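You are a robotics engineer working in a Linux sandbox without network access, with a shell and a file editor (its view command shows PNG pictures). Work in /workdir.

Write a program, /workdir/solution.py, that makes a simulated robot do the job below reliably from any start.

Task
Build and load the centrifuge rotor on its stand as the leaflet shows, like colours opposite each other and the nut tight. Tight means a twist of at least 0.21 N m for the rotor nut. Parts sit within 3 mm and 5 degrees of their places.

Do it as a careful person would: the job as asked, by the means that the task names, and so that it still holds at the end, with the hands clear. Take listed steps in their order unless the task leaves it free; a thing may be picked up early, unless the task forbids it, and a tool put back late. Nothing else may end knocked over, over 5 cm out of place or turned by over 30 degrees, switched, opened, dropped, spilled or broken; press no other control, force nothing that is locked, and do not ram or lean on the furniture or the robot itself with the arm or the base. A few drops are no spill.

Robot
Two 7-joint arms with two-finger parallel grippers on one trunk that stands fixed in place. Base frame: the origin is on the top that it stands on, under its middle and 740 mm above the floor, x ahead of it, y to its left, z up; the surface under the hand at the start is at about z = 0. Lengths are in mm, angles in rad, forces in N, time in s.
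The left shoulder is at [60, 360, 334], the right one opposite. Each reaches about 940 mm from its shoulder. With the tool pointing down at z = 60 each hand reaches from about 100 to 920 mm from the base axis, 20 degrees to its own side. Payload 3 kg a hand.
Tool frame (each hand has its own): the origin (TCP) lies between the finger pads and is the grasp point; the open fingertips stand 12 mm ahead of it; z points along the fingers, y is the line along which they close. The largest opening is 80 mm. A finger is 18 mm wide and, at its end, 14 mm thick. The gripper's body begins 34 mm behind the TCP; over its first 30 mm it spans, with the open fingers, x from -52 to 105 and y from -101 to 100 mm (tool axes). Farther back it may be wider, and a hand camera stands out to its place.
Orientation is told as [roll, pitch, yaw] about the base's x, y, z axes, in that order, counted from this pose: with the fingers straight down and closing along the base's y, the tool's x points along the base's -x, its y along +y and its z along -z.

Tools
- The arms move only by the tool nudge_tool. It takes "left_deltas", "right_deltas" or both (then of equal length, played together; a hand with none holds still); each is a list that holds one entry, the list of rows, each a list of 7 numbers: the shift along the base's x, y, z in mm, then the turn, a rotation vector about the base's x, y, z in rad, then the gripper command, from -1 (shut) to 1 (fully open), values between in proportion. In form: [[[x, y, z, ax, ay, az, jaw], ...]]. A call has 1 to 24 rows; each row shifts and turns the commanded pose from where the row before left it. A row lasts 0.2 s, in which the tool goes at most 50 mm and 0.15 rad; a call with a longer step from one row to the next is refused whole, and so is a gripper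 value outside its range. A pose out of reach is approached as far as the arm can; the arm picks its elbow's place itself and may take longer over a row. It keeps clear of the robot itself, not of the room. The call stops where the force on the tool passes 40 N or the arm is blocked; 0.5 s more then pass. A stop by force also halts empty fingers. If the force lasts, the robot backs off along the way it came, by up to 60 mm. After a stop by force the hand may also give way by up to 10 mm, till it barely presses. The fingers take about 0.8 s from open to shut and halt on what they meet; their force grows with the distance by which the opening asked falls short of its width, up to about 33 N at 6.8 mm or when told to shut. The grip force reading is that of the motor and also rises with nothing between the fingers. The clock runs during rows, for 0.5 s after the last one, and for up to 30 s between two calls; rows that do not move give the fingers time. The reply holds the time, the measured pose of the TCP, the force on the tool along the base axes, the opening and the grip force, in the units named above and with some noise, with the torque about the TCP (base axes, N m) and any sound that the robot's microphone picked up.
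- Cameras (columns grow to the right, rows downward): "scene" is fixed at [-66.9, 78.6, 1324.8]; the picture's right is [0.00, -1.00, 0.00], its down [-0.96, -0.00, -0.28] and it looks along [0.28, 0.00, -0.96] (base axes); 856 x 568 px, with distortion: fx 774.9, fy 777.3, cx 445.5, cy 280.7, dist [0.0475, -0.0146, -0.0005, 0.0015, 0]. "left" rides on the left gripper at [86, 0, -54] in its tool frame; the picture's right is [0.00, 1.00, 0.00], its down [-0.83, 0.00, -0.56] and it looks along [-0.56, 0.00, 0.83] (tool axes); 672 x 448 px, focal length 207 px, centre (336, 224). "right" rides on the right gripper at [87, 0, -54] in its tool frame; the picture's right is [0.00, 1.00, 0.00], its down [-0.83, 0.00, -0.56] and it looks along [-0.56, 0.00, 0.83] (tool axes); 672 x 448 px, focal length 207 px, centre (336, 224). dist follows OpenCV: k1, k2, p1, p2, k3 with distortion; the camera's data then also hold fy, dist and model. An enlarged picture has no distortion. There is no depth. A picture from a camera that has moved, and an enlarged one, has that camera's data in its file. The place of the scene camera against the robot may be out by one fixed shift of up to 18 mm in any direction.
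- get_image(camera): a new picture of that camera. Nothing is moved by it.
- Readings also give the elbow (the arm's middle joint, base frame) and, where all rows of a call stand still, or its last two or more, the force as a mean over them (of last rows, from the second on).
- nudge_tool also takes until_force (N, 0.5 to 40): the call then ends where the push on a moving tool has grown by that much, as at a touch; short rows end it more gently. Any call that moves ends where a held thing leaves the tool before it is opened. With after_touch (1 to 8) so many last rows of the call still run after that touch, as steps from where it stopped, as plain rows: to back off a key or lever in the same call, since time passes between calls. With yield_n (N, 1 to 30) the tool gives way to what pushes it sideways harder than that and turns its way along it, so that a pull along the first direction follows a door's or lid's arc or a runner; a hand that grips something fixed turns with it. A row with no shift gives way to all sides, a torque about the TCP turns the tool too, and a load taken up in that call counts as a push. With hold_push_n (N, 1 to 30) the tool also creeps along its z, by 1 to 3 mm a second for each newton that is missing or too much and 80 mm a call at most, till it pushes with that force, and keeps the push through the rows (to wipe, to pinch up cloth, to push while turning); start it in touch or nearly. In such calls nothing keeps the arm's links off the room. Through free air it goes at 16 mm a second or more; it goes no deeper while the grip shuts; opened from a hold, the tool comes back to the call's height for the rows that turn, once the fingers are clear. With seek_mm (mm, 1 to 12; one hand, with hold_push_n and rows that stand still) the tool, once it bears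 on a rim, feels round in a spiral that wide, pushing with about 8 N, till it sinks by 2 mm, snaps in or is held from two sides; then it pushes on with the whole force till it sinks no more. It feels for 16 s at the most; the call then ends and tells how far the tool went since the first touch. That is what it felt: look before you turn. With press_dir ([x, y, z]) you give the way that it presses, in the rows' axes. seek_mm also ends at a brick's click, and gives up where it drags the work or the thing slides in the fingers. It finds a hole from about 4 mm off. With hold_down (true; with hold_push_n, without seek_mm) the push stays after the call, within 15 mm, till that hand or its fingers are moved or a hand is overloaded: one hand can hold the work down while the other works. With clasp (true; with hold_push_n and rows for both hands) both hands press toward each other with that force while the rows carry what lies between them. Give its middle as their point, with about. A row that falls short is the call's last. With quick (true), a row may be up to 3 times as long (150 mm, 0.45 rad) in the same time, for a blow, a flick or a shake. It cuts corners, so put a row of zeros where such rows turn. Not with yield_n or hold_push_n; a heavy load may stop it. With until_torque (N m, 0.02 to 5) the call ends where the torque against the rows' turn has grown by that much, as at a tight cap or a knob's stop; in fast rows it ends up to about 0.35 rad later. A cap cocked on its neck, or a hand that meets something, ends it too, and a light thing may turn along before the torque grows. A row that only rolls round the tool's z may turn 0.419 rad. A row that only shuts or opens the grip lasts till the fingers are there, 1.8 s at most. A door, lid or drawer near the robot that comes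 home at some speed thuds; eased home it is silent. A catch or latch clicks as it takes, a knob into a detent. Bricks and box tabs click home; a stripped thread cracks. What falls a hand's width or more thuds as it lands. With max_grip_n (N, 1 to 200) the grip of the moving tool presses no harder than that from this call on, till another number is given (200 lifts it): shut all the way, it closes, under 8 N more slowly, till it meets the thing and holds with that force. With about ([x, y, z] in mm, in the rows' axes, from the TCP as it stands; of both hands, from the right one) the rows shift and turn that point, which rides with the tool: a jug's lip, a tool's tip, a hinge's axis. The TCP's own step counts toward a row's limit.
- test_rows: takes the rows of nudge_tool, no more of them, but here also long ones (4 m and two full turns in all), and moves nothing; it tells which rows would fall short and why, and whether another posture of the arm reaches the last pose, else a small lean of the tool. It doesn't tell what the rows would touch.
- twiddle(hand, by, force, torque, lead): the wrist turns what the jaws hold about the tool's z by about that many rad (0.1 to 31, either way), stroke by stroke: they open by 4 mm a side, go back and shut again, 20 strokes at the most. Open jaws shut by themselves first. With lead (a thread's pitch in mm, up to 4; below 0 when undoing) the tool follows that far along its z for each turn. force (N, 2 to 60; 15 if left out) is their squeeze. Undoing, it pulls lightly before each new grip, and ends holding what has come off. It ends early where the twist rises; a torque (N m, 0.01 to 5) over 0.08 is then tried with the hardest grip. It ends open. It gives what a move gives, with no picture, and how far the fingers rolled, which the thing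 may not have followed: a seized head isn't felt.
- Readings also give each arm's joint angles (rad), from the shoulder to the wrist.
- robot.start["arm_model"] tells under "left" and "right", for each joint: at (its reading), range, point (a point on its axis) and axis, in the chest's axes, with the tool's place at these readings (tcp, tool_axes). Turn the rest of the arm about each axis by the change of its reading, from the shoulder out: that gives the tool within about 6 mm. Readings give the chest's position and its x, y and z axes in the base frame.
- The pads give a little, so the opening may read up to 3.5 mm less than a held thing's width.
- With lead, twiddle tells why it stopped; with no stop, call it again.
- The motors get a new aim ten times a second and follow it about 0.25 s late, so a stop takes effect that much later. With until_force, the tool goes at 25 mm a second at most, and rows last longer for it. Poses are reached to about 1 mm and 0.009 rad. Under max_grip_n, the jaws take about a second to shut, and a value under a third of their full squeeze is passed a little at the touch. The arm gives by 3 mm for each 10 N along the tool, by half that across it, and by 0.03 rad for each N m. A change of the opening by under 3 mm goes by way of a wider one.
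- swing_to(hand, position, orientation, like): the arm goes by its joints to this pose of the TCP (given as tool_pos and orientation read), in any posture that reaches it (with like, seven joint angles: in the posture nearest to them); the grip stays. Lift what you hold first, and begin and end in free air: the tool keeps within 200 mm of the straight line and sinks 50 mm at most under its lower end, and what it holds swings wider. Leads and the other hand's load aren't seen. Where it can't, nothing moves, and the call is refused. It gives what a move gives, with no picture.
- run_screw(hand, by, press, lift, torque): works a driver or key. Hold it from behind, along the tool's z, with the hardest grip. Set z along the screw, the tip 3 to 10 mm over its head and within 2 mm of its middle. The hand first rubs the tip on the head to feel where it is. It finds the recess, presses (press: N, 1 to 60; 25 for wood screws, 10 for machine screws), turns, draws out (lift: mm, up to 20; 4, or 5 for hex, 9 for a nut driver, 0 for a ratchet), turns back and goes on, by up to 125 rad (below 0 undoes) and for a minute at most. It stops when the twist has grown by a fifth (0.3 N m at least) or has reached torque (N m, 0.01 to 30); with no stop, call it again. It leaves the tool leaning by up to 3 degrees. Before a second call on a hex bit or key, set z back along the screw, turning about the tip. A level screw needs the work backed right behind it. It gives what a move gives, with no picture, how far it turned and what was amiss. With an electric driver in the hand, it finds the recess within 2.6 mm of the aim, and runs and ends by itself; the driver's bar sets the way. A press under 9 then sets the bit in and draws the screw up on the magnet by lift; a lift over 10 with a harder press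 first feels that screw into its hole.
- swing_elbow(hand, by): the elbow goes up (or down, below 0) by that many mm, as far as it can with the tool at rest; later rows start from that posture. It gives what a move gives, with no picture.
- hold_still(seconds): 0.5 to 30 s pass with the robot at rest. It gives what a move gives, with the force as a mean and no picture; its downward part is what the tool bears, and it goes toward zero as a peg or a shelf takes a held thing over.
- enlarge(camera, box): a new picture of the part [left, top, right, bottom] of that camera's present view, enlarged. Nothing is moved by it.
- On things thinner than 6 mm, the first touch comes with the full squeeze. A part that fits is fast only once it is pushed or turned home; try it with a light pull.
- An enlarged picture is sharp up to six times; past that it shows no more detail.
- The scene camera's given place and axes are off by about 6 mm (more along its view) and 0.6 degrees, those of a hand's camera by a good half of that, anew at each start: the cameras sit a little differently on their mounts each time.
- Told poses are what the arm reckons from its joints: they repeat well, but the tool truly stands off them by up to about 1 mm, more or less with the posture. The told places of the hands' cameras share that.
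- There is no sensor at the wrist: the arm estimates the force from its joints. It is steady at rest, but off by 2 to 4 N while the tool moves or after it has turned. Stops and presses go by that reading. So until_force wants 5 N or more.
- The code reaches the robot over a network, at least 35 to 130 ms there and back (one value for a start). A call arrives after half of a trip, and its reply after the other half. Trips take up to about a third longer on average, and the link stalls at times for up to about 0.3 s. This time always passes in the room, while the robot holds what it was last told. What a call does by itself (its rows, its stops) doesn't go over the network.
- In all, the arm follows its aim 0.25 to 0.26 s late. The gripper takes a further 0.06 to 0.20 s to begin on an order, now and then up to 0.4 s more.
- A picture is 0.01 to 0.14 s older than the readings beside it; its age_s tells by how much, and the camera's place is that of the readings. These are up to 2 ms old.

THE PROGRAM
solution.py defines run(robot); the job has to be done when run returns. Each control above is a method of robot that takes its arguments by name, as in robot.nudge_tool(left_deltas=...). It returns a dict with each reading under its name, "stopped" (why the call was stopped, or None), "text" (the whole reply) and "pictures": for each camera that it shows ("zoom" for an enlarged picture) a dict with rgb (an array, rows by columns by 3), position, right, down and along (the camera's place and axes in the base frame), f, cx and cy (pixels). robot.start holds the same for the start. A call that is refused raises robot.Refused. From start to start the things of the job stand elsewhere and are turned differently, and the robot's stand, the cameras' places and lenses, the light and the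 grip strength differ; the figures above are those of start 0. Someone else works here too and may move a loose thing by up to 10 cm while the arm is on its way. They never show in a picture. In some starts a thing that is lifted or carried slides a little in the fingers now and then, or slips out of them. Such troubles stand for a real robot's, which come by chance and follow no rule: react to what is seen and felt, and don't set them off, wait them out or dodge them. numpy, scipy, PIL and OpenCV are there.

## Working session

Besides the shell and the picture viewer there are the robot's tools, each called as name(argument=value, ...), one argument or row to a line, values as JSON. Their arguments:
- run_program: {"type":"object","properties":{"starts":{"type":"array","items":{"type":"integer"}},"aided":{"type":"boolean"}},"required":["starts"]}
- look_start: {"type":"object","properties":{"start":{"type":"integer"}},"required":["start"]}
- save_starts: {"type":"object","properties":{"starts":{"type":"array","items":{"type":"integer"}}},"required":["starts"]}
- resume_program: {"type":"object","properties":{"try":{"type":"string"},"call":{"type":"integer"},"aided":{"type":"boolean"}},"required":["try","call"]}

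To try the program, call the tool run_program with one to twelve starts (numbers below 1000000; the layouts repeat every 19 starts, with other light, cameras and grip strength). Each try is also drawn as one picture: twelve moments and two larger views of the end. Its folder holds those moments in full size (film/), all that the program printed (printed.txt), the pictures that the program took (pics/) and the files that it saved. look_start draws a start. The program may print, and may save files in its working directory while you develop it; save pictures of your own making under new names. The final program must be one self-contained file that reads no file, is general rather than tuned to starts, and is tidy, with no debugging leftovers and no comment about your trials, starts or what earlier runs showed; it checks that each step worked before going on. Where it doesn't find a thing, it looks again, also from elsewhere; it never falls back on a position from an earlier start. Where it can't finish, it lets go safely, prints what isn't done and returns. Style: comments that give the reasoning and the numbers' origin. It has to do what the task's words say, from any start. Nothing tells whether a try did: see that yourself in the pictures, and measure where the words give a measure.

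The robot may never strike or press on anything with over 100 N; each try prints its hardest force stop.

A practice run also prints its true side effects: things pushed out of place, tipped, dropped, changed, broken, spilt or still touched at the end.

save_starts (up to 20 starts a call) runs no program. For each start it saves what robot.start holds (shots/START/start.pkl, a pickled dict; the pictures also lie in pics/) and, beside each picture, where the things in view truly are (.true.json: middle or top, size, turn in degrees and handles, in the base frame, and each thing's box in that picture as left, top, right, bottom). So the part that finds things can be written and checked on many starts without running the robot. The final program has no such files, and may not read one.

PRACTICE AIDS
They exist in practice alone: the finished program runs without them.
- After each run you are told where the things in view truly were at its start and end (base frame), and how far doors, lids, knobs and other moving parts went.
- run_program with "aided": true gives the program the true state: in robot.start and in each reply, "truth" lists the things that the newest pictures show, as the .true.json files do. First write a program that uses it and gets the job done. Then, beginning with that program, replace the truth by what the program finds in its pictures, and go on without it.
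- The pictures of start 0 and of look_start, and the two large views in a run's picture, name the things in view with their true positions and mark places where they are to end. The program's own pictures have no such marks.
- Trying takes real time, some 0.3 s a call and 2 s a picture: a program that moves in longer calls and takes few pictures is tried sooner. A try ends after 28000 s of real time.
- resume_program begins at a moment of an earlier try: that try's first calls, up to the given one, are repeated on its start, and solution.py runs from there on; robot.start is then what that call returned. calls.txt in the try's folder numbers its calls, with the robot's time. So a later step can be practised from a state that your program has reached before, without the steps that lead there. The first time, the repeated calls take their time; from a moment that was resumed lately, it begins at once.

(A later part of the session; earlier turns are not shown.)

```bash
cd /workdir && cat src/60_plan.py
```

```text
# ------------------------------------------------------------------------------------------------
# Planning: postures and paths that keep clear of the room and of the robot
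# ------------------------------------------------------------------------------------------------

ROOM_GAP = 15.0   # kept from things on the way: the survey is good to a few mm, a path to about 10
ROBOT_GAP = 10.0  # the robot itself halts where these balls are some 3 mm apart
JOINT_SLACK = 0.03


def robot_gap(hand, q, other_q):
    """Least distance of the arm from its own shoulder and from the other arm."""
    chain, other = hand.chain, hand.other.chain
    balls, near, far = chain.balls(q), chain.link <= 2, chain.link >= 5
    moving = chain.link >= 3
    return np.minimum(gap(balls[..., near, :], chain.radius[near], balls[..., far, :], chain.radius[far]),
                      gap(balls[..., moving, :], chain.radius[moving], other.balls(other_q), other.radius))


def arm_gap(hand, q, bench):
    """Least distance of the links between shoulder and gripper from the room."""
    chain = hand.chain
    links = (chain.link >= 3) & (chain.link <= 6)
    return bench.gap(chain.balls(q)[..., links, :], chain.radius[links])


def route(hand, goal, bench, rng):
    """Postures from the present one to `goal`, each reached from the last in a straight joint move."""
    chain = hand.chain
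    balls = np.vstack([GRIPPER, finger_balls(hand.width)] + ([hand.held.balls()] if hand.held else []))

    def margins(q):
        position, axes = chain.pose(q)
        room = np.minimum(bench.gap(carried(balls, position, axes), balls[:, 3]), arm_gap(hand, q, bench))
        return np.stack([room, robot_gap(hand, q, hand.other.q), chain.slack(q), -lean(-axes[..., 2])], -1)

    # Tight ends loosen a demand only next to themselves. The tool leans by 1 rad, or little more than at an end.
    ends = np.array([hand.q, goal])
    wanted = np.array([ROOM_GAP, ROBOT_GAP, JOINT_SLACK, min(-1.0, margins(ends)[:, 3].min() - 0.2)])
    lack = np.maximum(wanted - margins(ends) + [2, 2, 0.01, 0.02], 0)

    def free(a, b):
        q = np.linspace(a, b, int(np.abs(b - a).max() / 0.035) + 2)
        nearness = np.clip(2 - np.abs(q[:, None] - ends).max(-1) / 0.25, 0, 1)
        return bool(np.all(margins(q) >= wanted - (nearness[..., None] * lack).max(1)))

    def pruned(path):
        kept = [0]
        while kept[-1] < len(path) - 1:
            kept.append(next(j for j in range(len(path) - 1, kept[-1], -1)
                             if j == kept[-1] + 1 or free(path[kept[-1]], path[j])))
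        return [path[j] for j in kept[1:]]

    # Mostly it is enough to rise at both ends.
    position, axes = chain.pose(ends)
    for height in (0, 150, 220, 290, 360):
        raised, found = chain.solve(np.maximum(position, [-np.inf, -np.inf, height]), axes, ends)
        path = [ends[0], *raised, goal]
        if found.all() and all(free(a, b) for a, b in zip(path, path[1:])):
            return pruned(path)
    # Else two random trees grow from the ends till they meet (RRT-Connect).
    trees = [([ends[0]], [None]), ([ends[1]], [None])]

    def grow(tree, aim):
        nodes, parents = tree
        nearest = int(length(np.array(nodes) - aim).argmin())
        way = aim - nodes[nearest]
        node = nodes[nearest] + way * min(1, 0.5 / max(length(way), 1e-9))
        if not free(nodes[nearest], node):
            return None
        nodes.append(node)
        parents.append(nearest)
        return node

    def branch(tree):
        index, nodes = len(tree[0]) - 1, []
        while index is not None:
            nodes.append(tree[0][index])
            index = tree[1][index]
        return nodes

    for attempt in range(3000):
        mine, theirs = trees[attempt % 2], trees[1 - attempt % 2]
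        aim = ends[0] + rng.uniform(-0.1, 1.1) * (ends[1] - ends[0]) + rng.normal(0, rng.choice([0.3, 0.8]), 7)
        node = reached = grow(mine, aim)
        while reached is not None:
            reached = grow(theirs, node)
            if reached is not None and np.allclose(reached, node):
                return pruned(branch(trees[0])[::-1] + branch(trees[1])[1:])
    raise Setback(f"no clear path for the {hand.name} arm")


def travel(hand, goal, bench, rng):
    """Go to a posture. Long legs are cut up, so that swing_to stays on the path that was checked."""
    if np.abs(goal - hand.q).max() < 0.02:
        return
    for stop in route(hand, goal, bench, rng):
        pieces = int(np.ceil((np.abs(stop - hand.q) / [0.9, 0.7, 0.9, 0.7, 0.9, 0.9, 2.5]).max()))
        for posture in np.linspace(hand.q, stop, pieces + 1)[1:]:
            hand.swing(posture)


def worry(value, least, easy):
    """A cost that is 0 from `easy` up, 1 at `least` and infinite below."""
    return np.where(value < least, np.inf, np.clip((easy - value) / (easy - least), 0, 1) ** 2)


def postures(hand, stations, axes, extra, bench, rng, wild):
    """Cost the ways in which an arm can pass straight through each row of TCP stations.

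    stations is (ways, points, 3), axes (ways, 3, 3) and extra a cost that each way comes with.
    Plain postures are tried, or, with `wild`, a thousand with the elbow or wrist swung round:
    only those reach the ground next to a shoulder. Returns costs, way numbers and postures.
    """
    chain, way = hand.chain, np.arange(len(stations))
    if wild:
        liking = np.exp(extra.min() - extra)
        way = rng.choice(way, 1000, p=liking / liking.sum())
    q = chain.plain(stations[way, 0], axes[way])
    if wild:
        swivel, flip = rng.normal(0, 0.7, len(way)), rng.uniform(-2.8, 2.8, len(way)) * (rng.random(len(way)) < 0.6)
        q += np.outer(swivel, [1, 0, -1, 0, 0, 0, 0]) + np.outer(flip, [0, 0, 0, 0, 1, 0, -1])
        q += rng.normal(0, 0.25, q.shape)
        q[:, 5] -= 0.3 * np.abs(flip)
    path = []
    for i in range(stations.shape[1]):
        q, found = chain.solve(stations[way, i], axes[way], q)
        if i == 0:
            q = wrap(q - chain.range.mean(1)) + chain.range.mean(1)
        keep = found & (chain.slack(q) >= JOINT_SLACK)
        way, q, path = way[keep], q[keep], [p[keep] for p in (*path, q)]
        if not len(way):
            return np.zeros(0), way, None
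    path = np.stack(path, 1)
    other_q = hand.other.chain.parked(stations[0, 0])
    oddness = np.abs(path[:, 0] - chain.plain(stations[way, 0], axes[way])) @ [0.3, 0, 0.3, 0, 0.8, 0, 0]
    cost = (extra[way] + oddness + 0.05 * path[:, 0, 6] ** 2 + 1.5 * worry(chain.slack(path).min(1), JOINT_SLACK, 0.3)
            + 3 * worry(np.min([robot_gap(hand, p, other_q) for p in path.swapaxes(0, 1)], 0), ROBOT_GAP, 45)
            + 3 * worry(np.min([arm_gap(hand, p, bench) for p in path.swapaxes(0, 1)], 0), ROOM_GAP, 50))
    return cost, way, path


Way = collections.namedtuple("Way", "hand number postures cost")


def choose(hands, stations, axes, extra, bench, rng):
    """The cheapest Way, with its postures at the stations, or None if there is no way at all."""
    usable = np.flatnonzero(np.isfinite(extra))
    best, lowest = None, np.inf
    for wild in (False, True, True) if len(usable) else ():
        for hand in hands:
            cost, way, path = postures(hand, stations[usable], axes[usable], extra[usable], bench, rng, wild)
            if len(cost) and cost.min() < lowest:
                lowest = cost.min()
                best = Way(hand, usable[way[cost.argmin()]], path[cost.argmin()], lowest)
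        if lowest < extra[usable].min() + 1.2:  # an odd posture would hardly do better
            break
    return best
```

```bash
cd /workdir && cat src/70_job.py | sed -n 1,290p
```

```text
# ------------------------------------------------------------------------------------------------
# The job
# ------------------------------------------------------------------------------------------------

HOVER = 45.0      # the hand looks at a part from this far above its grip
FINGER_GAP = 8.0  # open fingers stand this far off a part
LEAD = 1.25       # the spindle's thread is M8
STROKE = 3.0      # the wrist's turn on the nut; under half a turn, as a glide goes back the short way round
ROLL_SPARE = 0.4  # kept from the wrist's stop, near which the other joints take over and pull the tool aside
TIGHT = 0.4       # N m: about twice the 0.21 asked for, and far under the 1.4 that turn the stand on the bench
PROOFS = (0.3, 0.27, 0.24)  # N m: the nut is tight if it bears one of these in a slow pull
LIKE = 0.35       # a fit with less likeness is not believed: true ones have 0.5 to 0.9, false ones under 0.25
TRIES = 8         # at each step

# The left hand's lookouts (x, y, yaw), 300 mm up; the right one's mirror them. The camera looks
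# along the tool's -x, so yaw 0 shows the far side of the bench and a half turn the near side.
LOOKOUTS = [(420, 30, 0), (450, 330, 0), (450, 330, -3.1), (340, 60, -3.1), (235, 110, -3.1)]
PITCHES = np.radians([0, 13, -13, 26, -26, 37, -37, 48, -48])  # past 26 one way or 48 the other, the gripper meets the bench


class Step:
    """A line of the leaflet: a part of some kind goes onto a host.

    seat is the place of the part's foot in the host's axes, and entry how far it slides down to get there.
    """

    def __init__(self, kind, host, seat, entry):
        self.kind, self.host, self.seat, self.entry = kind, host, seat, entry
        self.part = Part(kind, host.at(seat), host.axes)  # the part as it will sit
        self.tries = 0  # how often a part has been brought over the seat

    def met_by(self, part):
        """Whether a part, as it was seen, is down in the seat and in its middle.

        The plays of yoke, bucket and adapter can add up to 4 mm, which no further try may take out.
        """
        miss = part.top - self.part.top
        return abs(miss[2]) < 2.5 and length(miss[:2]) < 2 + self.tries


def leaflet(stand):
    """The steps in order. Buckets hang by their flanges; adapters are sleeves, so a tube stands on its bucket's floor."""
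    yoke = Step(YOKE, stand, 100 * UP, 46)
    buckets = [Step(BUCKET, yoke.part, ring - 63 * UP, 73) for ring in RINGS]
    reds = [Step(RED, bucket.part, 51 * UP, 34) for bucket in buckets[1::2]]
    greens = [Step(GREEN, bucket.part, 51 * UP, 34) for bucket in buckets[::2]]
    tubes = [Step(TUBE, red.part, -45 * UP, 91) for red in reds]
    return [yoke, Step(WASHER, yoke.part, 28 * UP, 18), Step(NUT, yoke.part, 36 * UP, 10),
            *buckets, *reds, *greens, *tubes]


def spin(part, angle):
    """The freedom to turn about the upright, for the parts on which it shows."""
    return turns(angle * UP) if part.kind.square or part.lying else []


def opening_for(kind, aside=0.0):
    """The opening that clears a part which is `aside` mm off the middle between the fingers."""
    return np.minimum(2 * (kind.radius + FINGER_GAP + np.abs(aside)), 80)


def hand_room(bench, opening, positions, axes, without, rise):
    """Least distance of the opened hand from other things, at each pose and on the way straight up."""
    fingers, gaps = finger_balls(opening), []
    for height in np.arange(0, rise + 1, 12):
        at = positions + height * UP
        gaps += [bench.gap(carried(GRIPPER, at, axes), GRIPPER[:, 3]),
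                 bench.gap(carried(fingers, at, axes), FINGERS[:, 3], without, table=False)]
    return np.min(gaps, 0)


def on_bench(part):
    return part.lying or part.position[2] < 2


def grips(part):
    """Tool poses that grip a part by the round at its top, each with the fingers' slant to the part's axis.

    A flat part in a corner can be gripped from aside: one finger then sweeps it out toward the
    other. The last value is how far that takes it along the closing line.
    """
    kind, axis = part.kind, part.axes[:, 2]
    yaws = bearing(axis) + np.array([0, np.pi]) if part.lying else YAWS
    asides = (36 - kind.radius) * np.array([0, 1, -1] if kind in (WASHER, NUT) and on_bench(part) else [0])
    yaws, pitches, asides = (a.ravel() for a in np.meshgrid(yaws, PITCHES, asides))
    axes = tool_axes(yaws, pitches)
    slants = np.arccos(np.clip(-axes[:, :, 2] @ axis, -1, 1))

    def corner(angle):  # how far a leaning finger, 18 mm wide, reaches past the TCP
        return FINGERTIP * np.cos(angle) + 9 * np.abs(np.sin(angle))

    positions = part.at(np.outer(kind.hold - FINGERTIP + corner(slants), UP)) + asides[:, None] * axes[:, :, 1]
    positions[:, 2] = np.maximum(positions[:, 2], corner(pitches) + 1.5)
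    return positions, axes, slants, asides


def lift(part):
    """How far a part goes straight up: one that stands in the tubes' stand or in a seat has to clear it."""
    return HOVER if on_bench(part) else 75.0


class Job:
    def __init__(self, robot):
        self.robot, self.rng, self.bench = robot, np.random.default_rng(0), Bench(robot.start)
        self.hands = left, right = Hand(robot, "left"), Hand(robot, "right")
        left.other, right.other = right, left
        self.steps = leaflet(Part(STAND, np.zeros(3)))  # those still to do; laid out once the stand is found
        self.rounds = 0     # of looking around
        self.busy = left    # the hand last sent somewhere
        self.source = None  # the part last picked, as it stood
        self.doubted = []   # places where a part seemed to have turned up
        self.failed = []    # poses of the tool at setbacks

    # ---- getting about

    def go(self, hand, q):
        """Take one arm to a posture, with the other out of its way."""
        self.busy, other, work = hand, hand.other, hand.chain.pose(q)[0]
        parked = other.chain.parked(work)
        if parked[0] != 0 or np.abs(other.q - parked)[[1, 3, 5]].max() > 0.1:  # far off, any twist will do
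            travel(other, parked, self.bench, self.rng)
        travel(hand, q, self.bench, self.rng)

    def reach(self, hand, position, axes):
        """Go to a pose above the work, to look from there. Tells whether there was room for that."""
        room = hand_room(self.bench, hand.width, position[None], axes[None], [], 0)
        way = choose([hand], position[None, None], axes[None], worry(room, 5, 10), self.bench, self.rng)
        if way:
            self.go(hand, way.postures[0])
            hand.rest()
        return way is not None

    def shyness(self, positions, axes):
        """A cost for poses like those in which something went wrong, so that the next try differs."""
        return sum(10.0 * (length(positions - place) < 120) * (length(turn_between(tool, axes)) < 0.3)
                   for place, tool in self.failed)

    # ---- looking

    def look_around(self):
        """Wide pictures from all lookouts. Later rounds shift them, to see behind what hid a part."""
        views, again = [], self.rounds > 0
        self.rounds += 1
        for hand in self.hands:
            for x, y, yaw in LOOKOUTS:
                shift = self.rng.uniform(-1, 1, 3) * again
                if self.reach(hand, np.array([x + 15 * shift[0], hand.chain.side * y + 50 * shift[1], 300]),
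                              tool_axes(hand.chain.side * (yaw + 0.2 * (shift[2] + abs(shift[2]))))):
                    views.append((hand, hand.wide()))
        if self.bench.stand is None:
            merit, stand = max(spot(STAND, [view for _, view in views]), key=lambda pair: pair[0], default=(0, None))
            if merit < 0.7:
                raise Setback("the rotor stand is not to be seen")
            self.bench.boxes[0][2][2] = 130  # only the spindle is higher than a tube
            stands = [self.calibrate(hand, stand) for hand in self.hands[::-1]]
            yaw = wrap(stands[0].yaw + wrap(stands[1].yaw - stands[0].yaw, np.pi / 2) / 2, np.pi / 2)
            self.lay_out(Part(STAND, np.mean([s.position for s in stands], 0), turn(yaw * UP)))
            for hand, view in views:
                view.remount(hand.mount)
        else:
            self.follow_rotor()
        wanted = {kind: sum(step.kind is kind for step in self.steps)
                  for kind in (YOKE, BUCKET, TUBE, RED, GREEN, WASHER, NUT)}
        survey([view for _, view in views], self.bench, wanted)

    def lay_out(self, stand):
        """Set all seats, filled or not, on the stand as it is."""
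        steps, done = leaflet(stand), len(self.bench.fitted)
        steps[done].tries = self.steps[0].tries
        self.bench.stand, self.bench.fitted, self.steps = stand, [step.part for step in steps[:done]], steps[done:]

    def follow_rotor(self):
        """The stand is loose on the bench and the yoke has 4 degrees of play: if they shift, the seats go along."""
        base, hand = (self.bench.fitted or [self.bench.stand])[0], self.busy
        if self.reach(hand, self.bench.stand.top + 50 * UP, tool_axes(-2.0 * hand.chain.side)):
            seen = self.examine(hand, base, shifts(12 * X, 12 * Y) + turns(0.15 * UP), margin=12)
            if seen and length(seen.at(RINGS) - base.at(RINGS)).max() > 1.5:  # less may be the picture's error
                self.lay_out(Part(STAND, seen.position * (1, 1, 0), seen.axes))

    def calibrate(self, hand, stand):
        """Find the camera's error on its mount, together with the stand's place, which is returned.

        Turning the hand over the spindle swings the camera's error round while the stand stays put.
        """
        marks, unknown, side = [], np.zeros(9), hand.chain.side

        def placed(values):
            return stand.moved(np.array([*values[6:8], 0, 0, 0, values[8]]), stand.position)

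        def misses(values):  # the springs are the stated errors of a mount
            for mark in marks:
                mark.view.remount(values[:6])
            return np.concatenate([values[:3] / 4, values[3:6] / 0.005,
                                   *(mark.misses(placed(values), 3) for mark in marks)])

        for offset, yaw in (((0, 0, 250), -2.9), ((0, 0, 178), -2.9), ((0, 0, 178), -1.7),
                            ((0, 0, 178), -0.5), ((0, 0, 178), 0.7), ((30, 70 * side, 220), 0)):
            if not self.reach(hand, placed(unknown).position + offset, tool_axes(side * yaw)):
                continue
            view = hand.zoom(placed(unknown).at([(70, 70, 0), (70, -70, 0), (-70, 70, 0), (-70, -70, 0), 146 * UP]), 12)
            seen, like = fit(placed(unknown), view, shifts(9 * X, 9 * Y, 7 * UP), fine=turns(*0.03 * np.eye(3)))
            if like > LIKE:
                marks.append(Marks(view, seen, seen.outline(view), 2))
                unknown = least_squares(misses, unknown, x_scale=[1, 1, 1, 0.005, 0.005, 0.005, 1, 1, 0.01]).x
                hand.mount = unknown[:6]
        if len(marks) < 4:
            raise Setback(f"the {hand.name} camera could not be calibrated")
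        return placed(unknown)

    def examine(self, hand, part, freedoms, fine=(), margin=8):
        """A part as a close picture shows it, or None if it isn't there."""
        others = [hand.fingers(), *self.bench.screens(part)]
        if hand.held and hand.held.kind is not part.kind:
            others.append(hand.load())
        seen, like = fit(part, hand.zoom(part.corners(), margin), freedoms, others, fine=fine)
        return seen if like > LIKE else None

    def sightings(self, hand, step):
        """What is in a seat or just above it (None for nothing), as seen from one side after another."""
        raised = step.part.moved(np.array([0, 0, 3, 0, 0, 0]), step.part.top)
        for yaw in (-0.4, -2.0, -3.1):
            if self.reach(hand, step.part.top + 70 * UP, tool_axes(hand.chain.side * yaw)):
                yield self.examine(hand, raised, shifts(3 * X, 3 * Y, 8 * UP), spin(raised, 0.03))

    # ---- picking

    def plan_pick(self, part, bench):
        """The best way to grip a part, or None. Upright fingers are best; washer and nut go on with no others."""
        positions, axes, slants, asides = grips(part)
        room = hand_room(bench, opening_for(part.kind, asides), positions, axes, [part], lift(part))
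        hanging = axes[:, :, 0] @ part.axes[:, 2] < -0.55  # with the part upright the camera would hang below it
        extra = (4 * worry(room, 0, 22) + 8 * worry(room, 0, 6) + 6 * (asides != 0) + self.shyness(positions, axes)
                 + (slants > 0.1) * (5 if part.kind in (WASHER, NUT) else 1.5) + 4 * slants + 3 * hanging)
        stations = positions[:, None] + np.outer([HOVER, 0, lift(part)], UP)
        return choose(self.hands, stations, axes, np.where(slants < 1.6, extra, np.inf), bench, self.rng)

    def grip(self, part, way):
        """Go to a part, see exactly where it is and shut the fingers on it."""
        hand, kind = way.hand, part.kind
        self.go(hand, way.postures[0])
        aside = grips(part)[3][way.number]
        hand.jaws(opening_for(kind, aside))
        news = [p for p in strangers(hand.wide(), self.bench, part.position)
                if all(length(p.position - place) > 15 for place in self.doubted)]
        self.doubted += [p.position for p in news]
        play, angle = (15, 0.35) if part.lying else (8, 0.08)  # how far the survey may be out
        seen = None if news else self.examine(hand, part, shifts(play * X, play * Y) + spin(part, angle), margin=play)
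        if seen is None:
            self.bench.missed += [] if news else [part.top]
            raise Setback(f"things have been moved near the {kind.name}")
        position, axes = (options[way.number] for options in grips(seen)[:2])
        hand.move(position + (2 * kind.radius + 10 if part.lying else kind.height - kind.hold + 22) * UP, axes)
        stopped = hand.glide(position, axes, step=8, until_force=8)
        if stopped and length(hand.position - position) > 2.5:
            raise Setback(f"the fingers met something beside the {kind.name}")
        hand.shut_on(kind)
        hand.take(Part(kind, seen.position + aside * axes[:, 1], seen.axes))

    def pick(self, parts):
        """Grip and lift the first of these loose parts that a hand can get at. Returns the hand."""
        for part in parts:
            way = self.plan_pick(part, self.bench)
            if way:
                self.grip(part, way)
                self.bench.loose.remove(part)
                self.source = way.hand.load()
                way.hand.move(way.hand.position + lift(part) * UP, step=12)
                return way.hand
            self.bench.missed.append(part.top)
        raise Setback("no such part is to be seen where a hand can get at it")

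    # ---- placing

    def plan_put(self, hand, place, yaws, rise, without, axes=np.eye(3)):
        """The best way to a place for the held part, from `rise` above it, among these turns of it; or None."""
        positions, tools = hand.pose_for(place, turn(np.outer(yaws, UP)) @ axes)
        extra = 4 * worry(hand_room(self.bench, opening_for(hand.held.kind), positions, tools, without, rise), 2, 15)
        extra += self.shyness(positions, tools)
        return choose([hand], np.stack([positions + rise * UP, positions], 1), tools, extra, self.bench, self.rng)

    def check_grip(self, hand, trusted):
        """Measure how the held part sits: it may have slid down between the pads, or swung about their line.

        One picture tells depth only to 2 mm or so, which is worse than a trusted grip is known
        beforehand. So a mere slide is the reading of choice, unless a free fit is much more alike.
        """
        hand.rest()
        y, load = hand.axes[:, 1], hand.load()
        others, sunk = [hand.fingers(), *self.bench.screens(load)], Part(load.kind, load.position - 2 * UP, load.axes)
```

```bash
cd /workdir && cat src/70_job.py | sed -n 290,540p
```

```text
        others, sunk = [hand.fingers(), *self.bench.screens(load)], Part(load.kind, load.position - 2 * UP, load.axes)
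        for play in (1, 3):
            view = hand.zoom(load.corners(), 8 * play)
            slid, slid_like = fit(sunk, view, shifts(3.5 * UP), others, fine=shifts(y) + spin(load, 0.03))
            free, free_like = fit(load, view, shifts(3 * play * np.cross(y, UP), y, 5 * play * UP) + turns(0.1 * play * y),
                                  others, fine=spin(load, 0.03))
            if trusted and slid_like > max(LIKE, free_like - 0.2):
                return hand.take(slid)
            if free_like > LIKE:
                return hand.take(free)
        raise Setback(f"the {load.kind.name} is not in the fingers as it was")

    def lower(self, hand, height, pace):
        """Slide the held part down till the tool is at this height. Tells whether it got there.

        An edge that catches is tried once more, slowly, before the hand feels round for the hole.
        """
        for attempt in range(3):
            if attempt == 2:
                self.seek(hand)
            hand.glide(hand.position + (height - 1 - hand.position[2]) * UP, step=1.5 if attempt else pace,
                       until_force=10)
            if hand.position[2] < height + 2:
                return True
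        return False

    def perch(self, hand, height):
        """Set the nut over the spindle's pointed end, which it meets with the tool at this height."""
        hand.glide(hand.position + (height - 2.5 - hand.position[2]) * UP, step=2, until_force=8)
        if hand.position[2] > height - 1:
            self.seek(hand)
        return hand.position[2] <= height - 1

    def seek(self, hand):
        hand.rows(np.zeros((2, 6)), hold_push_n=10, seek_mm=3, press_dir=[0, 0, -1])

    def insert(self, hand, step):
        """Bring the held part into its seat, the nut onto the first turn of its thread.

        Returns False, with nothing moved, if this grip doesn't allow that.
        """
        kind, host = step.kind, step.host
        yaws = host.yaw + YAWS[::6 if kind.square else 1]
        if kind is NUT:  # the wrist needs room for a whole stroke, to have the nut on before the jaws first open
            seeds = hand.chain.plain(*hand.pose_for(step.part.position, turn(np.outer(yaws, UP))))
            yaws = yaws[hand.chain.roll_left(seeds) > STROKE + ROLL_SPARE]
        way = self.plan_put(hand, step.part.position, yaws, step.entry + 18, [host])
        if way is None or kind in (WASHER, NUT) and lean(-hand.held.axes[:, 2]) > 0.05:
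            return False
        step.tries += 1
        self.go(hand, way.postures[0])
        for attempt in range(3):
            self.check_grip(hand, trusted=attempt == 0 and not self.source.lying)
            seen = self.examine(hand, host, shifts(4 * X, 4 * Y), shifts(1.5 * UP) + spin(host, 0.03))
            if seen is None:
                raise Setback(f"the {host.kind.name} is not in its place")
            if kind is TUBE:  # its tip finds the bore by itself, and so it pulls adapter and bucket to the middle
                seen = host
            position, tool = hand.pose_for(seen.at(step.seat), turn((yaws[way.number] + seen.yaw - host.yaw) * UP))
            for height in step.entry + np.array([10, 6, 3] if kind in (YOKE, WASHER, NUT) else [10, 4]):
                hand.move(position + height * UP, tool)  # each stage makes up for what the last one missed
            if kind is NUT:
                arrived = self.perch(hand, position[2] + step.entry)
            else:
                arrived = self.lower(hand, position[2], 2.5 if step.entry < 20 else 5)
            if arrived:
                return True
            hand.move(hand.position + (position[2] + step.entry + 18 - hand.position[2]) * UP, step=8)
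        raise Setback(f"the {kind.name} does not go in")

    def stroke(self, hand, angle, torque, **options):
        """Grip the nut, turn it down its thread and open again. Tells whether the twist grew by `torque`."""
        hand.shut_on(NUT)
        angle = min(angle, hand.chain.roll_left(hand.q) - ROLL_SPARE)
        row = np.array([0, 0, -LEAD / (2 * np.pi), 0, 0, -1]) * angle / 24
        stopped = hand.rows([row] * 24, until_torque=torque, **options)["stopped"]
        hand.jaws(opening_for(NUT))
        return "torque" in (stopped or "")

    def tighten(self, hand, seated):
        """Run the nut down and pull it tight. The hand comes holding it on the thread, and ends open.

        A side load can raise the twist for a moment, and a weak grip slips before it reaches TIGHT.
        So the last millimetre, under two strokes of thread, gets four strokes or two that end in a stop.
        """
        nut, hand.held, owed = hand.load(), None, 4
        yaw = bearing(hand.axes[:, 1]) - np.pi / 2
        wound_back = tool_axes(yaw + STROKE + ROLL_SPARE - hand.chain.roll_left(hand.q))
        for _ in range(30):  # twice the strokes that the 8 mm of thread take
            height = nut.position[2] - seated.position[2]
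            push = {"hold_push_n": 5} if height > 6 else {}  # helps the first turn to take
            felt = self.stroke(hand, STROKE, TIGHT, **push)
            seen = self.examine(hand, nut, shifts(2 * X, 2 * Y, 3 * UP))
            if seen is None:
                raise Setback("the nut is not on its thread")
            nut = Part(NUT, [*seated.position[:2], seen.position[2]])
            hand.move(nut.at(NUT.hold * UP), wound_back)
            if nut.position[2] < seated.position[2] + 1:
                owed -= 2 if felt else 1
            if owed <= 0:
                break
        else:
            raise Setback("the nut does not run down")
        if not any(self.stroke(hand, 0.8, torque) for torque in PROOFS):
            raise Setback("the nut does not come tight")

    def let_go(self, hand, kind):
        hand.held = None
        hand.jaws(opening_for(kind))
        hand.move(hand.position + 30 * UP, step=12)

    def put_down(self, hand):
        """Stand the held part on a roomy piece of the bench that both hands reach with ease.

        Failing that it goes back as it was, and so does a tube, which can't stand by itself.
        """
        kind, ground = hand.held.kind, grid((230, -330), (450, 330))[::3, ::3]
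        room = self.bench.gap(ground[..., None, :] + np.outer([10, 50, 90], UP), np.zeros(3), table=False)
        merit = np.where(room > kind.reach + 15, np.minimum(room, 120) - 0.1 * np.abs(ground[..., 1]), -1)
        places = [(Part(kind, point), YAWS) for _, _, point in peaks(merit[None], ground, 0, 80, 3) if kind is not TUBE]
        for place, yaws in [*places, (self.source, np.zeros(1) if self.source.lying else YAWS)]:
            way = self.plan_put(hand, place.position, yaws, lift(place), [], place.axes)
            if way:
                break
        else:
            raise Setback(f"there is nowhere to put the {kind.name}")
        self.go(hand, way.postures[0])
        if not place.lying:
            with contextlib.suppress(Setback):  # the touch makes up for a height that could not be measured
                self.check_grip(hand, trusted=False)
        if hand.held:
            place = Part(kind, place.position, turn(yaws[way.number] * UP) @ place.axes)
            position, tool = hand.pose_for(place.position, place.axes)
            hand.move(position + (lift(place) - 10) * UP, tool)
            hand.glide(position - 2 * UP, tool, step=4, until_force=6)
            self.bench.loose.append(place)
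            self.let_go(hand, kind)

    # ---- the steps

    def make_room(self):
        """Move aside each part that the growing rotor would bar the hands from, before it does."""
        for part in list(self.bench.loose):
            if part.kind in (BUCKET, RED, GREEN) and length((part.position - self.bench.stand.position)[:2]) < 200:
                later = copy.copy(self.bench)
                turn_of = max(i for i, step in enumerate(self.steps) if step.kind is part.kind)
                later.fitted = self.bench.fitted + [step.part for step in self.steps[:turn_of]]
                later.loose = [p for p in later.loose if any(step.kind is p.kind for step in self.steps[turn_of:])]
                then = self.plan_pick(part, later)
                if then is None or then.cost > 6:  # a steep grip in a tight spot
                    now = self.plan_pick(part, self.bench)
                    if now and (then is None or now.cost < then.cost - 2):
                        self.put_down(self.pick([part]))

    def fit_in(self, step):
        """Fetch the nearest part for a step and bring it to its seat, if need be with a new grip. Returns the hand."""
        hand = self.pick(sorted(self.bench.of(step.kind), key=lambda p: length(p.position - step.part.position)))
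        if not self.insert(hand, step):
            self.put_down(hand)
            hand = self.pick(self.bench.of(step.kind)[-1:])
            if not self.insert(hand, step):
                raise Setback(f"the {hand.name} hand cannot reach the seat")
        return hand

    def do(self, step):
        seated, left = step.part, None
        if step.tries:  # an earlier try may have left its part in the seat, or caught just above it
            hand = self.hands[int(seated.position[1] < 0)]
            seen = [part for part in self.sightings(hand, step) if part]
            left = next((a for a, b in itertools.combinations(seen, 2) if length(a.top - b.top) < 2.5), None)
        if left and step.kind is NUT:
            way = self.plan_pick(left, self.bench)
            if way is None:
                raise Setback("the nut is out of reach")
            self.grip(left, way)
            hand = way.hand
        elif left and step.met_by(left):
            return
        else:
            self.bench.loose += [left] if left else []
            hand = self.fit_in(step)
        if step.kind is NUT:
            self.tighten(hand, seated)
        self.let_go(hand, step.kind)
        seen = self.examine(hand, seated, shifts(3 * X, 3 * Y, 6 * UP), spin(seated, 0.03))
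        if not any(part and step.met_by(part) for part in itertools.chain([seen], self.sightings(hand, step))):
            raise Setback(f"the {step.kind.name} is not in its seat")

    def free_hands(self):
        """Get clear of whatever the hands are at, and put down what they hold."""
        for hand in self.hands:
            if hand.held is None and hand.opening == 0:
                hand.jaws(max(hand.width + 2 * FINGER_GAP, 40))
            if hand.position[2] < 200:
                hand.glide(hand.position + (95 if hand.held else 60) * UP, step=10, until_force=15)
        for hand in self.hands:
            if hand.held:
                self.put_down(hand)

    def work(self, surveyed=False):
        """Take the steps in order. After a setback the hands are freed and the bench is surveyed anew."""
        tries = 0
        while self.steps and tries < TRIES:
            try:
                if not surveyed:
                    self.free_hands()
                    self.look_around()
                    self.make_room()
                    surveyed = True
                self.do(self.steps[0])
                self.bench.fitted.append(self.steps.pop(0).part)
                tries = 0
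                if self.bench.fitted[-1].kind is NUT:
                    self.follow_rotor()
            except (Setback, self.robot.Refused) as trouble:
                print(f"Setback at the {self.steps[0].kind.name}: {trouble}.")
                self.bench.mishaps.append(self.busy.position)
                self.failed.append((self.busy.position, self.busy.axes))
                tries, surveyed = tries + 1, False

    def withdraw(self):
        """End with empty hands, high over the bench."""
        for _ in range(3):
            try:
                self.free_hands()
                for hand in self.hands:
                    travel(hand, hand.chain.parked(hand.position), self.bench, self.rng)
                return
            except (Setback, self.robot.Refused) as trouble:
                print(f"Setback in drawing back: {trouble}.")


def run(robot):
    job = Job(robot)
    for hand in job.hands:  # up from the start, clear of the leaflet's top edge at 270 mm
        hand.glide(hand.position + max(330 - hand.position[2], 5) * UP, step=40)
    job.work()
    job.withdraw()
    if job.steps:
        print("Not done: " + ", ".join(step.kind.name for step in job.steps) + ".")
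    else:
        print("The rotor is built and loaded, and its nut is tight.")
```

```bash
cd /workdir && cat dev/90_debug.py dev/off.py dev/sumr.py; cat /tmp/g2.py; cat src/10_head.py
```

```text
# ---------------- debugging layer (practice only) ----------------
import pickle as _pk, time as _tm, os as _os
_LOG=open('log.txt','a'); _ST={'n':0,'truth':{},'t':0,'last':{}}
def _p(*a):
    print('[%.0f]'%_ST['t'],*[np.round(x,2).tolist() if isinstance(x,np.ndarray) else round(float(x),2) if isinstance(x,(float,np.floating)) else x for x in a],file=_LOG,flush=True)
_fit=fit
def fit(part,view,freedoms,others=(),pivot=None,fine=(),**k):
    r,l=_fit(part,view,freedoms,others,pivot,fine,**k)
    _ST['n']+=1; im=view.rgb[...,::-1].copy()
    for P,c in((part,(255,128,0)),(r,(0,255,255))):
        for u in view.project(P.at(P.outline(view,others)[0])): cv2.circle(im,(int(round(u[0])),int(round(u[1]))),0 if c[0] else 1,c,-1)
    cv2.putText(im,'%d %s %.2f'%(_ST['n'],part.kind.name,l),(6,20),0,.7,(0,255,0),2); cv2.imwrite('fit%03d.jpg'%_ST['n'],im)
    pl=lambda P:(P.kind.name,P.position,P.axes,[(b.low,b.high) for b in P.kind.solids] if P.kind.name=='screen' else 0)
    _pk.dump(dict(png=cv2.imencode('.jpg',view.rgb,[1,98])[1],eye=view.eye,axes=view.axes,f=view.f,centre=view.centre,part=pl(part),others=[pl(o) for o in others],freedoms=freedoms,fine=fine,pivot=pivot,res=pl(r),like=l),open('fit%03d.pkl'%_ST['n'],'wb'))
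    if part.kind is not STAND or len(fine)!=3: _p('  fit',_ST['n'],part.kind.name,l,'top',r.top,'d',r.top-part.top,'turn',np.degrees(turn_between(part.axes,r.axes)))
    return r,l
_read=Hand.read
def _rd(self,reply):
    _ST['t']=reply.get('time',0); self.force=np.array(reply[self.name+'_ft_force']); self.moment=np.array(reply[self.name+'_moment']); self.gf=reply[self.name+'_grasp_force']
    r=_read(self,reply)
    if reply.get('stopped') or 'sound' in str(reply.get('text','')).lower(): _p('  STOP',self.name,reply.get('stopped'),self.position,'F',self.force,'w',self.width,[l for l in reply['text'].split('\n') if 'sound' in l.lower() or 'hear' in l.lower()])
    return r
Hand.read=_rd
_glide=Hand.glide
def _gl(self,position,axes=None,step=20.0,**o):
    r=_glide(self,position,axes,step,**o)
    _p('  glide',self.name,'at',self.position,'miss',self.position-position,'rot',0 if axes is None else np.degrees(turn_between(axes,self.axes)),'F',self.force,'w',self.width)
    return r
Hand.glide=_gl
def _wrapm(cls,name,after=None):
    f=getattr(cls,name)
    def g(self,*a,**k):
        t=_tm.process_time(); r=f(self,*a,**k)
        _p(name,*(after(self,r,*a) if after else ()),'cpu',_tm.process_time()-t); return r
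    setattr(cls,name,g)
_wrapm(Job,'look_around',lambda s,r:['mounts',[np.round(h.mount*[1,1,1,1000,1000,1000],1).tolist() for h in s.hands],[(p.kind.name[:5]+'_LY'*int(p.lying),*p.position[:2].round().astype(int).tolist()) for p in s.bench.loose],'stand',s.bench.stand.position])
def _way(r):
    if not r: return ['NONE']
    ax=r.hand.chain.pose(r.postures[0])[1]
    return [r.hand.name,'yaw',np.degrees(bearing(ax[:,1])-np.pi/2),'lean',np.degrees(lean(-ax[:,2])),'cost',r.cost,r.postures[0]]
_wrapm(Job,'plan_pick',lambda s,r,part,b:[part.kind.name+(' LYING' if part.lying else '')+('' if b is s.bench else ' LATER'),part.position]+_way(r))
_survey=survey
def survey(views,bench,wanted):
    _pk.dump(dict(views=[dict(png=cv2.imencode('.jpg',v.rgb,[1,98])[1],eye=v.eye,axes=v.axes,f=v.f,centre=v.centre,clear=np.packbits(v.clear)) for v in views],wanted={k.name:n for k,n in wanted.items()},
        fitted=[(p.kind.name,p.position,p.axes) for p in [bench.stand,*bench.fitted]],truth=dict(_ST['last'])),open('survey_%03d.pkl'%_CALLS[0],'wb'))
    return _survey(views,bench,wanted)
_reach=Job.reach
def _rc(self,hand,position,axes):
    t=_tm.process_time(); r=_reach(self,hand,position,axes)
    if not r or abs(hand.q[2])>0.35 or abs(hand.q[4])>0.35: _p('  NOTE reach',hand.name,position.round(),r,hand.q,'cpu',_tm.process_time()-t)
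    return r
Job.reach=_rc
_wrapm(Job,'check_grip',lambda s,r,hand,*a:['held',hand.held.position,'tilt',np.degrees(lean(hand.held.axes[:,2]*[1,1,-1]))])
_wrapm(Job,'calibrate',lambda s,r,hand,*a:[hand.name,r.position,np.degrees(r.yaw)])
_wrapm(Job,'plan_put',lambda s,r,hand,*a:['held',hand.held.position]+_way(r))
_route=route
def route(hand,goal,bench,rng):
    t=_tm.process_time(); r=_route(hand,goal,bench,rng)
    if len(r)>3 or _tm.process_time()-t>2: _p('  route',hand.name,len(r),'cpu',_tm.process_time()-t)
    return r
_wrapm(Job,'put_down',lambda s,r,hand:[s.bench.loose[-1].position])
_wrapm(Job,'stroke',lambda s,r,hand,a,t:[a,t,r,hand.q])
_rows=Hand.rows
def _rw(self,rows,**o):
    r=_rows(self,rows,**o)
    if 'until_torque' in o: _p('  roll',self.position,'F',self.force,'grip',self.gf,'w',self.width)
    return r
Hand.rows=_rw
_wrapm(Job,'lay_out',lambda s,r,st:['NOTE',st.position,np.degrees(st.yaw)])
_str=strangers
def strangers(view,bench,middle):
    r=_str(view,bench,middle)
    if r: _p('  strangers',[(p.kind.name,p.position.round().tolist()) for p in r]); cv2.imwrite('str%03d.jpg'%_ST['n'],view.rgb[...,::-1])
    return r
_do=Job.do
_CALLS=[0]
class _Count:
    def __init__(s,r): s.r=r; s.start=r.start; s.Refused=r.Refused
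    def __getattr__(s,n):
        f=getattr(s.r,n)
        def g(**k):
            r=f(**k); _CALLS[0]+=1
            T=r.get('truth') or []
            for t in (T.get('things',[]) if isinstance(T,dict) else T):
                if isinstance(t,dict) and any(w in t['name'] for w in ('rotor','tube','washer')):
                    key=(t['name'],*np.round(np.array(t['centre'])/6).tolist(),round(t.get('tilt',0)/5)); _ST['last'][key]=(_CALLS[0],t)
                    if t.get('tilt',0)>8 and t['centre'][2]<40 and key not in _ST['truth']: _p('  TRUTH tilted',t['name'],t['centre'],t['tilt'],t['yaw'])
                    _ST['truth'][key]=1
            return r
        return g
def _save(job,tag):
    import zlib
    c,job.bench.clutter=job.bench.clutter,None
    pl=lambda P:None if P is None else (P.kind.name,P.position,P.axes)
    _pk.dump(dict(stand=pl(job.bench.stand),loose=[pl(p) for p in job.bench.loose],steps=[1]*(13-len(job.steps))+[None]*len(job.steps),boxes=job.bench.boxes,walls=job.bench.walls,rack=job.bench.rack,
        mounts=[h.mount for h in job.hands],opening=[h.opening for h in job.hands],held=[pl(h.held) for h in job.hands],start=_ST['start']),open('state_%s.pkl'%tag,'wb'))
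    job.bench.clutter=c
def _dodo(self,step,*a):
    _p('STEP',13-len(self.steps)+self.steps.index(step),step.kind.name,'call',_CALLS[0]); _save(self,'%03d'%_CALLS[0])
    return _do(self,step,*a)
Job.do=_dodo
_RESUME=None
def _resume(robot):
    D=_pk.loads(_RESUME); now=robot.start; K={k.name:k for k in (STAND,YOKE,WASHER,NUT,BUCKET,RED,GREEN,TUBE)}
    mk=lambda t:None if t is None else Part(K[t[0]],t[1],t[2])
    _ST['start']=D['start']; robot.start=D['start']
    for p in robot.start['pictures'].values(): p['rgb']=np.zeros((*p['shape'],3),np.uint8)
    job=Job(robot); b=job.bench
    b.stand,b.loose,b.boxes,b.walls,b.rack=mk(D['stand']),[mk(t) for t in D['loose']],D['boxes'],D['walls'],D['rack']
    job.steps=leaflet(b.stand); job.rounds=1
    for t in D['steps']:
        if t: b.fitted.append(job.steps.pop(0).part)
    for p in robot.start['pictures'].values(): p['rgb']=None
    for h,m,o,t in zip(job.hands,D['mounts'],D['opening'],D['held']):
        h.mount,h.opening,h.held=m,o,mk(t); h.lens=dict(h.lens,rgb=np.zeros((*h.lens['shape'],3),np.uint8))
    for h in job.hands: h.rest()
    return job
_run=run
def run(robot):
    import builtins
    pr=builtins.print
    def both(*a,**k):
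        if 'file' not in k: _p('PRINT',*a)
        pr(*a,**k)
    globals()['print']=both
    robot=_Count(robot)
    if _RESUME: return globals().get('_experiment',lambda j:(j.work(True),j.withdraw(),print('left',len(j.steps))))(_resume(robot))
    _ST['start']={k:v for k,v in robot.start.items() if k!='truth'}
    _ST['start']['pictures']={k:dict(v,rgb=None,shape=v['rgb'].shape[:2]) for k,v in robot.start['pictures'].items()}
    _run(robot)
import sys,os,pickle,glob,numpy as np
os.chdir('/tmp')
src=''.join(open(f).read() for f in sorted(glob.glob('/workdir/src/*.py')))
exec(compile(src,'sol','exec'))
K={k.name:k for k in (STAND,YOKE,WASHER,NUT,BUCKET,RED,GREEN,TUBE)}
def load_job(path):
    D=pickle.load(open('/workdir/'+path,'rb'))
    class R: start=D['start']; Refused=KeyError
    for p in R.start['pictures'].values(): p['rgb']=np.zeros((*p['shape'],3),np.uint8)
    job=Job(R); b=job.bench; mk=lambda t:Part(K[t[0]],t[1],t[2])
    b.stand,b.loose,b.boxes,b.walls,b.rack=mk(D['stand']),[mk(t) for t in D['loose']],D['boxes'],D['walls'],D['rack']
    job.steps=leaflet(b.stand)
    for t in D['steps']:
        if t: b.fitted.append(job.steps.pop(0).part)
    return job
def desc(r):
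    if not r: return 'NONE'
    ax=r.hand.chain.pose(r.postures[0])[1]
    return '%s yaw %.0f lean %.0f camz %.2f cost %.1f q %s'%(r.hand.name,np.degrees(bearing(ax[:,1])-np.pi/2),np.degrees(lean(-ax[:,2])),ax[2,0],r.cost,r.postures[0].round(2))
def fake_grip(way,part):
    h=way.hand; pos,ax=(o[way.number] for o in grips(part)[:2]); h.position,h.axes,h.q=pos,ax,way.postures[1]; h.take(part); return h
def load_survey(path):
    D=pickle.load(open('/workdir/'+path,'rb')); views=[]
    for v in D['views']:
        rgb=cv2.imdecode(v['png'],1); ax=v['axes']
        o=Overview(dict(rgb=rgb,position=v['eye'],right=ax[:,0],down=ax[:,1],along=ax[:,2],f=v['f'],cx=v['centre'][0]+.5,cy=v['centre'][1]+.5),np.zeros(6),np.zeros((0,4)))
        o.clear=np.unpackbits(v['clear'])[:rgb.shape[0]*rgb.shape[1]].reshape(rgb.shape[:2]); views.append(o)
    return D,views
def draw(view,parts,scale=2):
    im=cv2.resize(view.rgb[...,::-1],None,fx=scale,fy=scale,interpolation=cv2.INTER_CUBIC)
    for P in parts:
        for u in view.project(P.at(P.outline(view)[0])): cv2.circle(im,(int(round((u[0]+.5)*scale-.5)),int(round((u[1]+.5)*scale-.5))),0,(0,255,255),-1)
    return im
def load_fit(path):
    D=pickle.load(open(path,'rb')); ax=D['axes']
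    v=View(dict(rgb=cv2.imdecode(D['png'],1),position=D['eye'],right=ax[:,0],down=ax[:,1],along=ax[:,2],f=D['f'],cx=D['centre'][0]+.5,cy=D['centre'][1]+.5))
    mk=lambda t:Part(screen(*[Block(*b) for b in t[3]]) if t[0]=='screen' else K[t[0]],t[1],t[2])
    return D,v,mk(D['part']),[mk(t) for t in D['others']],mk(D['res'])
import sys,re
for d in sys.argv[1:]:
    print('==',d); L=open(d+'/log.txt').read().split('\n'); line=''
    for l in L:
        t=l.split(' ')[0]
        if 'STEP' in l: print(line) if line else 0; line=t+' '+' '.join(l.split()[2:-2])[:9].ljust(9)+' c'+l.split()[-1]
        elif 'plan_pick' in l:
            m=re.search(r'(left|right) yaw (\S+) lean (\S+)',l); line+=' %s%s/%s'%(m.group(1)[0],m.group(2)[:-2],m.group(3)[:-2]) if m else ' NONE'
        elif 'plan_put' in l: h=eval(re.search(r'held (\[.*?\])',l).group(1))
        elif 'check_grip' in l:
            g=eval(re.search(r'held (\[.*?\])',l).group(1)); line+=' grip(%.1f %.1f t%s)'%(g[0]-h[0],g[2]-h[2],re.search(r'tilt (\S+)',l).group(1)[:4])
        elif ' fit ' in l:
            m=re.search(r'fit (\d+) (.*?) (\S+) top .*? d (\[.*?\])',l); line+=' %s:%s'%(m.group(1),m.group(3)[1:] if m.group(3)[0]=='0' else m.group(3)); last=m.group(4)
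        elif 'STOP' in l:
            line+=' <'+('touch' if 'changed by' in l else 'sank' if 'sank' in l else 'TQ'+re.search(r'row (\d+)',l).group(1) if 'torque grew' in l else l.split('STOP')[1][:90])+'>'
        elif ' roll ' in l and 'grip' not in line[-400:].split('<touch>')[-1]: line+=' grip'+l.split('grip')[1].split()[0]
        elif 'PRINT' in l: line+=' !!'+l.split('PRINT')[1][:110]
        elif 'put_down' in l or 'TRUTH' in l or 'route' in l or 'strangers' in l or 'NOTE' in l: line+=' {'+l.split(None,1)[1][:80].strip()+'}'
    print(line)
exec(open('/workdir/dev/off.py').read())
import re
job=load_job('runs/042_start65/state_079.pkl'); H={h.name:h for h in job.hands}
P=pickle.load(open('/workdir/runs/043_start65/probe.pkl','rb'))
def table(h,q,oq):
    c,o=h.chain,h.other.chain
    a,b=c.balls(q),o.balls(oq); d=length(a[:,None]-b)-c.radius[:,None]-o.radius
    return {(i,j):d[c.link==i][:,o.link==j].min() for i in (5,6,7) for j in (0,1,2)}
S=[]
for r in P:
    t=r['reply']['text']; m=re.search(r'short: row ([\d, ]+) \(row (\d+): (.*?); short by (\S+) mm and (\S+) rad',t)
    if not m: print('none',t[:80]); continue
    n,why,sh=int(m.group(2)),m.group(3),float(m.group(4)); rows=eval('['+m.group(1)+']')
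    if n==1 or rows!=list(range(n,25)): continue
    h=H[r['hand']]; q=r['q']; tb=turn_between(r['ax0'],r['ax'])
    for s in np.linspace(0,1,20): q,_=h.chain.solve(r['p0']+s*(r['p']-r['p0']),turn(s*tb)@r['ax0'],q)
    end=r['p']-(9*(n-1)-sh)*r['d']
    for s in np.linspace(0,1,8): q,ok=h.chain.solve(r['p']+s*(end-r['p']),r['ax'],q)
    if h.chain.slack(q)<0: continue
    T=table(h,q,r['oq']); rel=bearing(-r['ax'][:,0])-bearing(-r['d'])
    S.append(dict(q=q,oq=r['oq'],why=why,T=T,z=end[2],rel=np.degrees(wrap(rel)),lean=np.degrees(np.arcsin(r['ax'][2,0])),rad=length((end-h.other.chain.shoulder)[:2]),b=bearing(r['d'])))
pickle.dump(S,open('/tmp/S.pkl','wb'))
print(len(S),list(T))
for s in sorted(S,key=lambda s:(s['why'],s['z'],s['rel'])): print(' '.join('%3.0f'%v for v in s['T'].values()),'| z %3.0f camrel %4.0f lean %3.0f rad %3.0f b %.1f'%(s['z'],s['rel'],s['lean'],s['rad'],s['b']),s['why'][14:])
"""Build and load the centrifuge rotor in the leaflet's order.

The leaflet: yoke on the spindle's square, washer, nut, four buckets, two red adapters opposite
each other, two green adapters, and the two capped tubes in the red adapters.

The hand cameras survey the bench and are calibrated on the rotor stand. Every part is then found
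by fitting its drawn outline to enlarged pictures: before it is gripped, in the fingers above its
seat, and again once it is let go. Lengths are in mm, angles in rad, forces in N, all in the base
frame unless a comment says otherwise.
"""
import collections
import contextlib
import copy
import functools
import itertools

import cv2
import numpy as np
from scipy import ndimage
from scipy.optimize import least_squares
from scipy.spatial.transform import Rotation

X, Y, UP = np.eye(3)
YAWS = np.radians(np.arange(0, 360, 15))


class Setback(Exception):
    """A step went wrong in a way that a new look and another try may mend."""


def turn(vector):
    """Rotation matrix of a rotation vector (or of a stack of them)."""
    vector = np.asarray(vector, float)
    return Rotation.from_rotvec(vector.reshape(-1, 3)).as_matrix().reshape(*vector.shape, 3)


def turn_between(old, new):
    """Rotation vector that takes the axes `old` to the axes `new`."""
    change = new @ np.swapaxes(old, -1, -2)
    return Rotation.from_matrix(change.reshape(-1, 3, 3)).as_rotvec().reshape(change.shape[:-1])


def apply(matrix, vector):
    return (matrix @ vector[..., None])[..., 0]


def length(v):
    return np.linalg.norm(v, axis=-1)


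def unit(v):
    return v / np.maximum(length(v), 1e-9)[..., None]


def bearing(v):
    return np.arctan2(v[..., 1], v[..., 0])


def wrap(angle, period=2 * np.pi):
    return (angle + period / 2) % period - period / 2


def lean(axis):
    """Angle between a direction and straight up."""
    return np.arccos(np.clip(axis[..., 2], -1, 1))


def tool_axes(yaw, pitch=0.0):
    """Axes of a tool that points down, pitched about its closing line and then turned by yaw."""
    yaw, pitch = np.asarray(yaw, float)[..., None], np.asarray(pitch, float)[..., None]
    return turn(yaw * UP) @ turn(pitch * Y) @ np.diag([-1.0, 1.0, -1.0])
```

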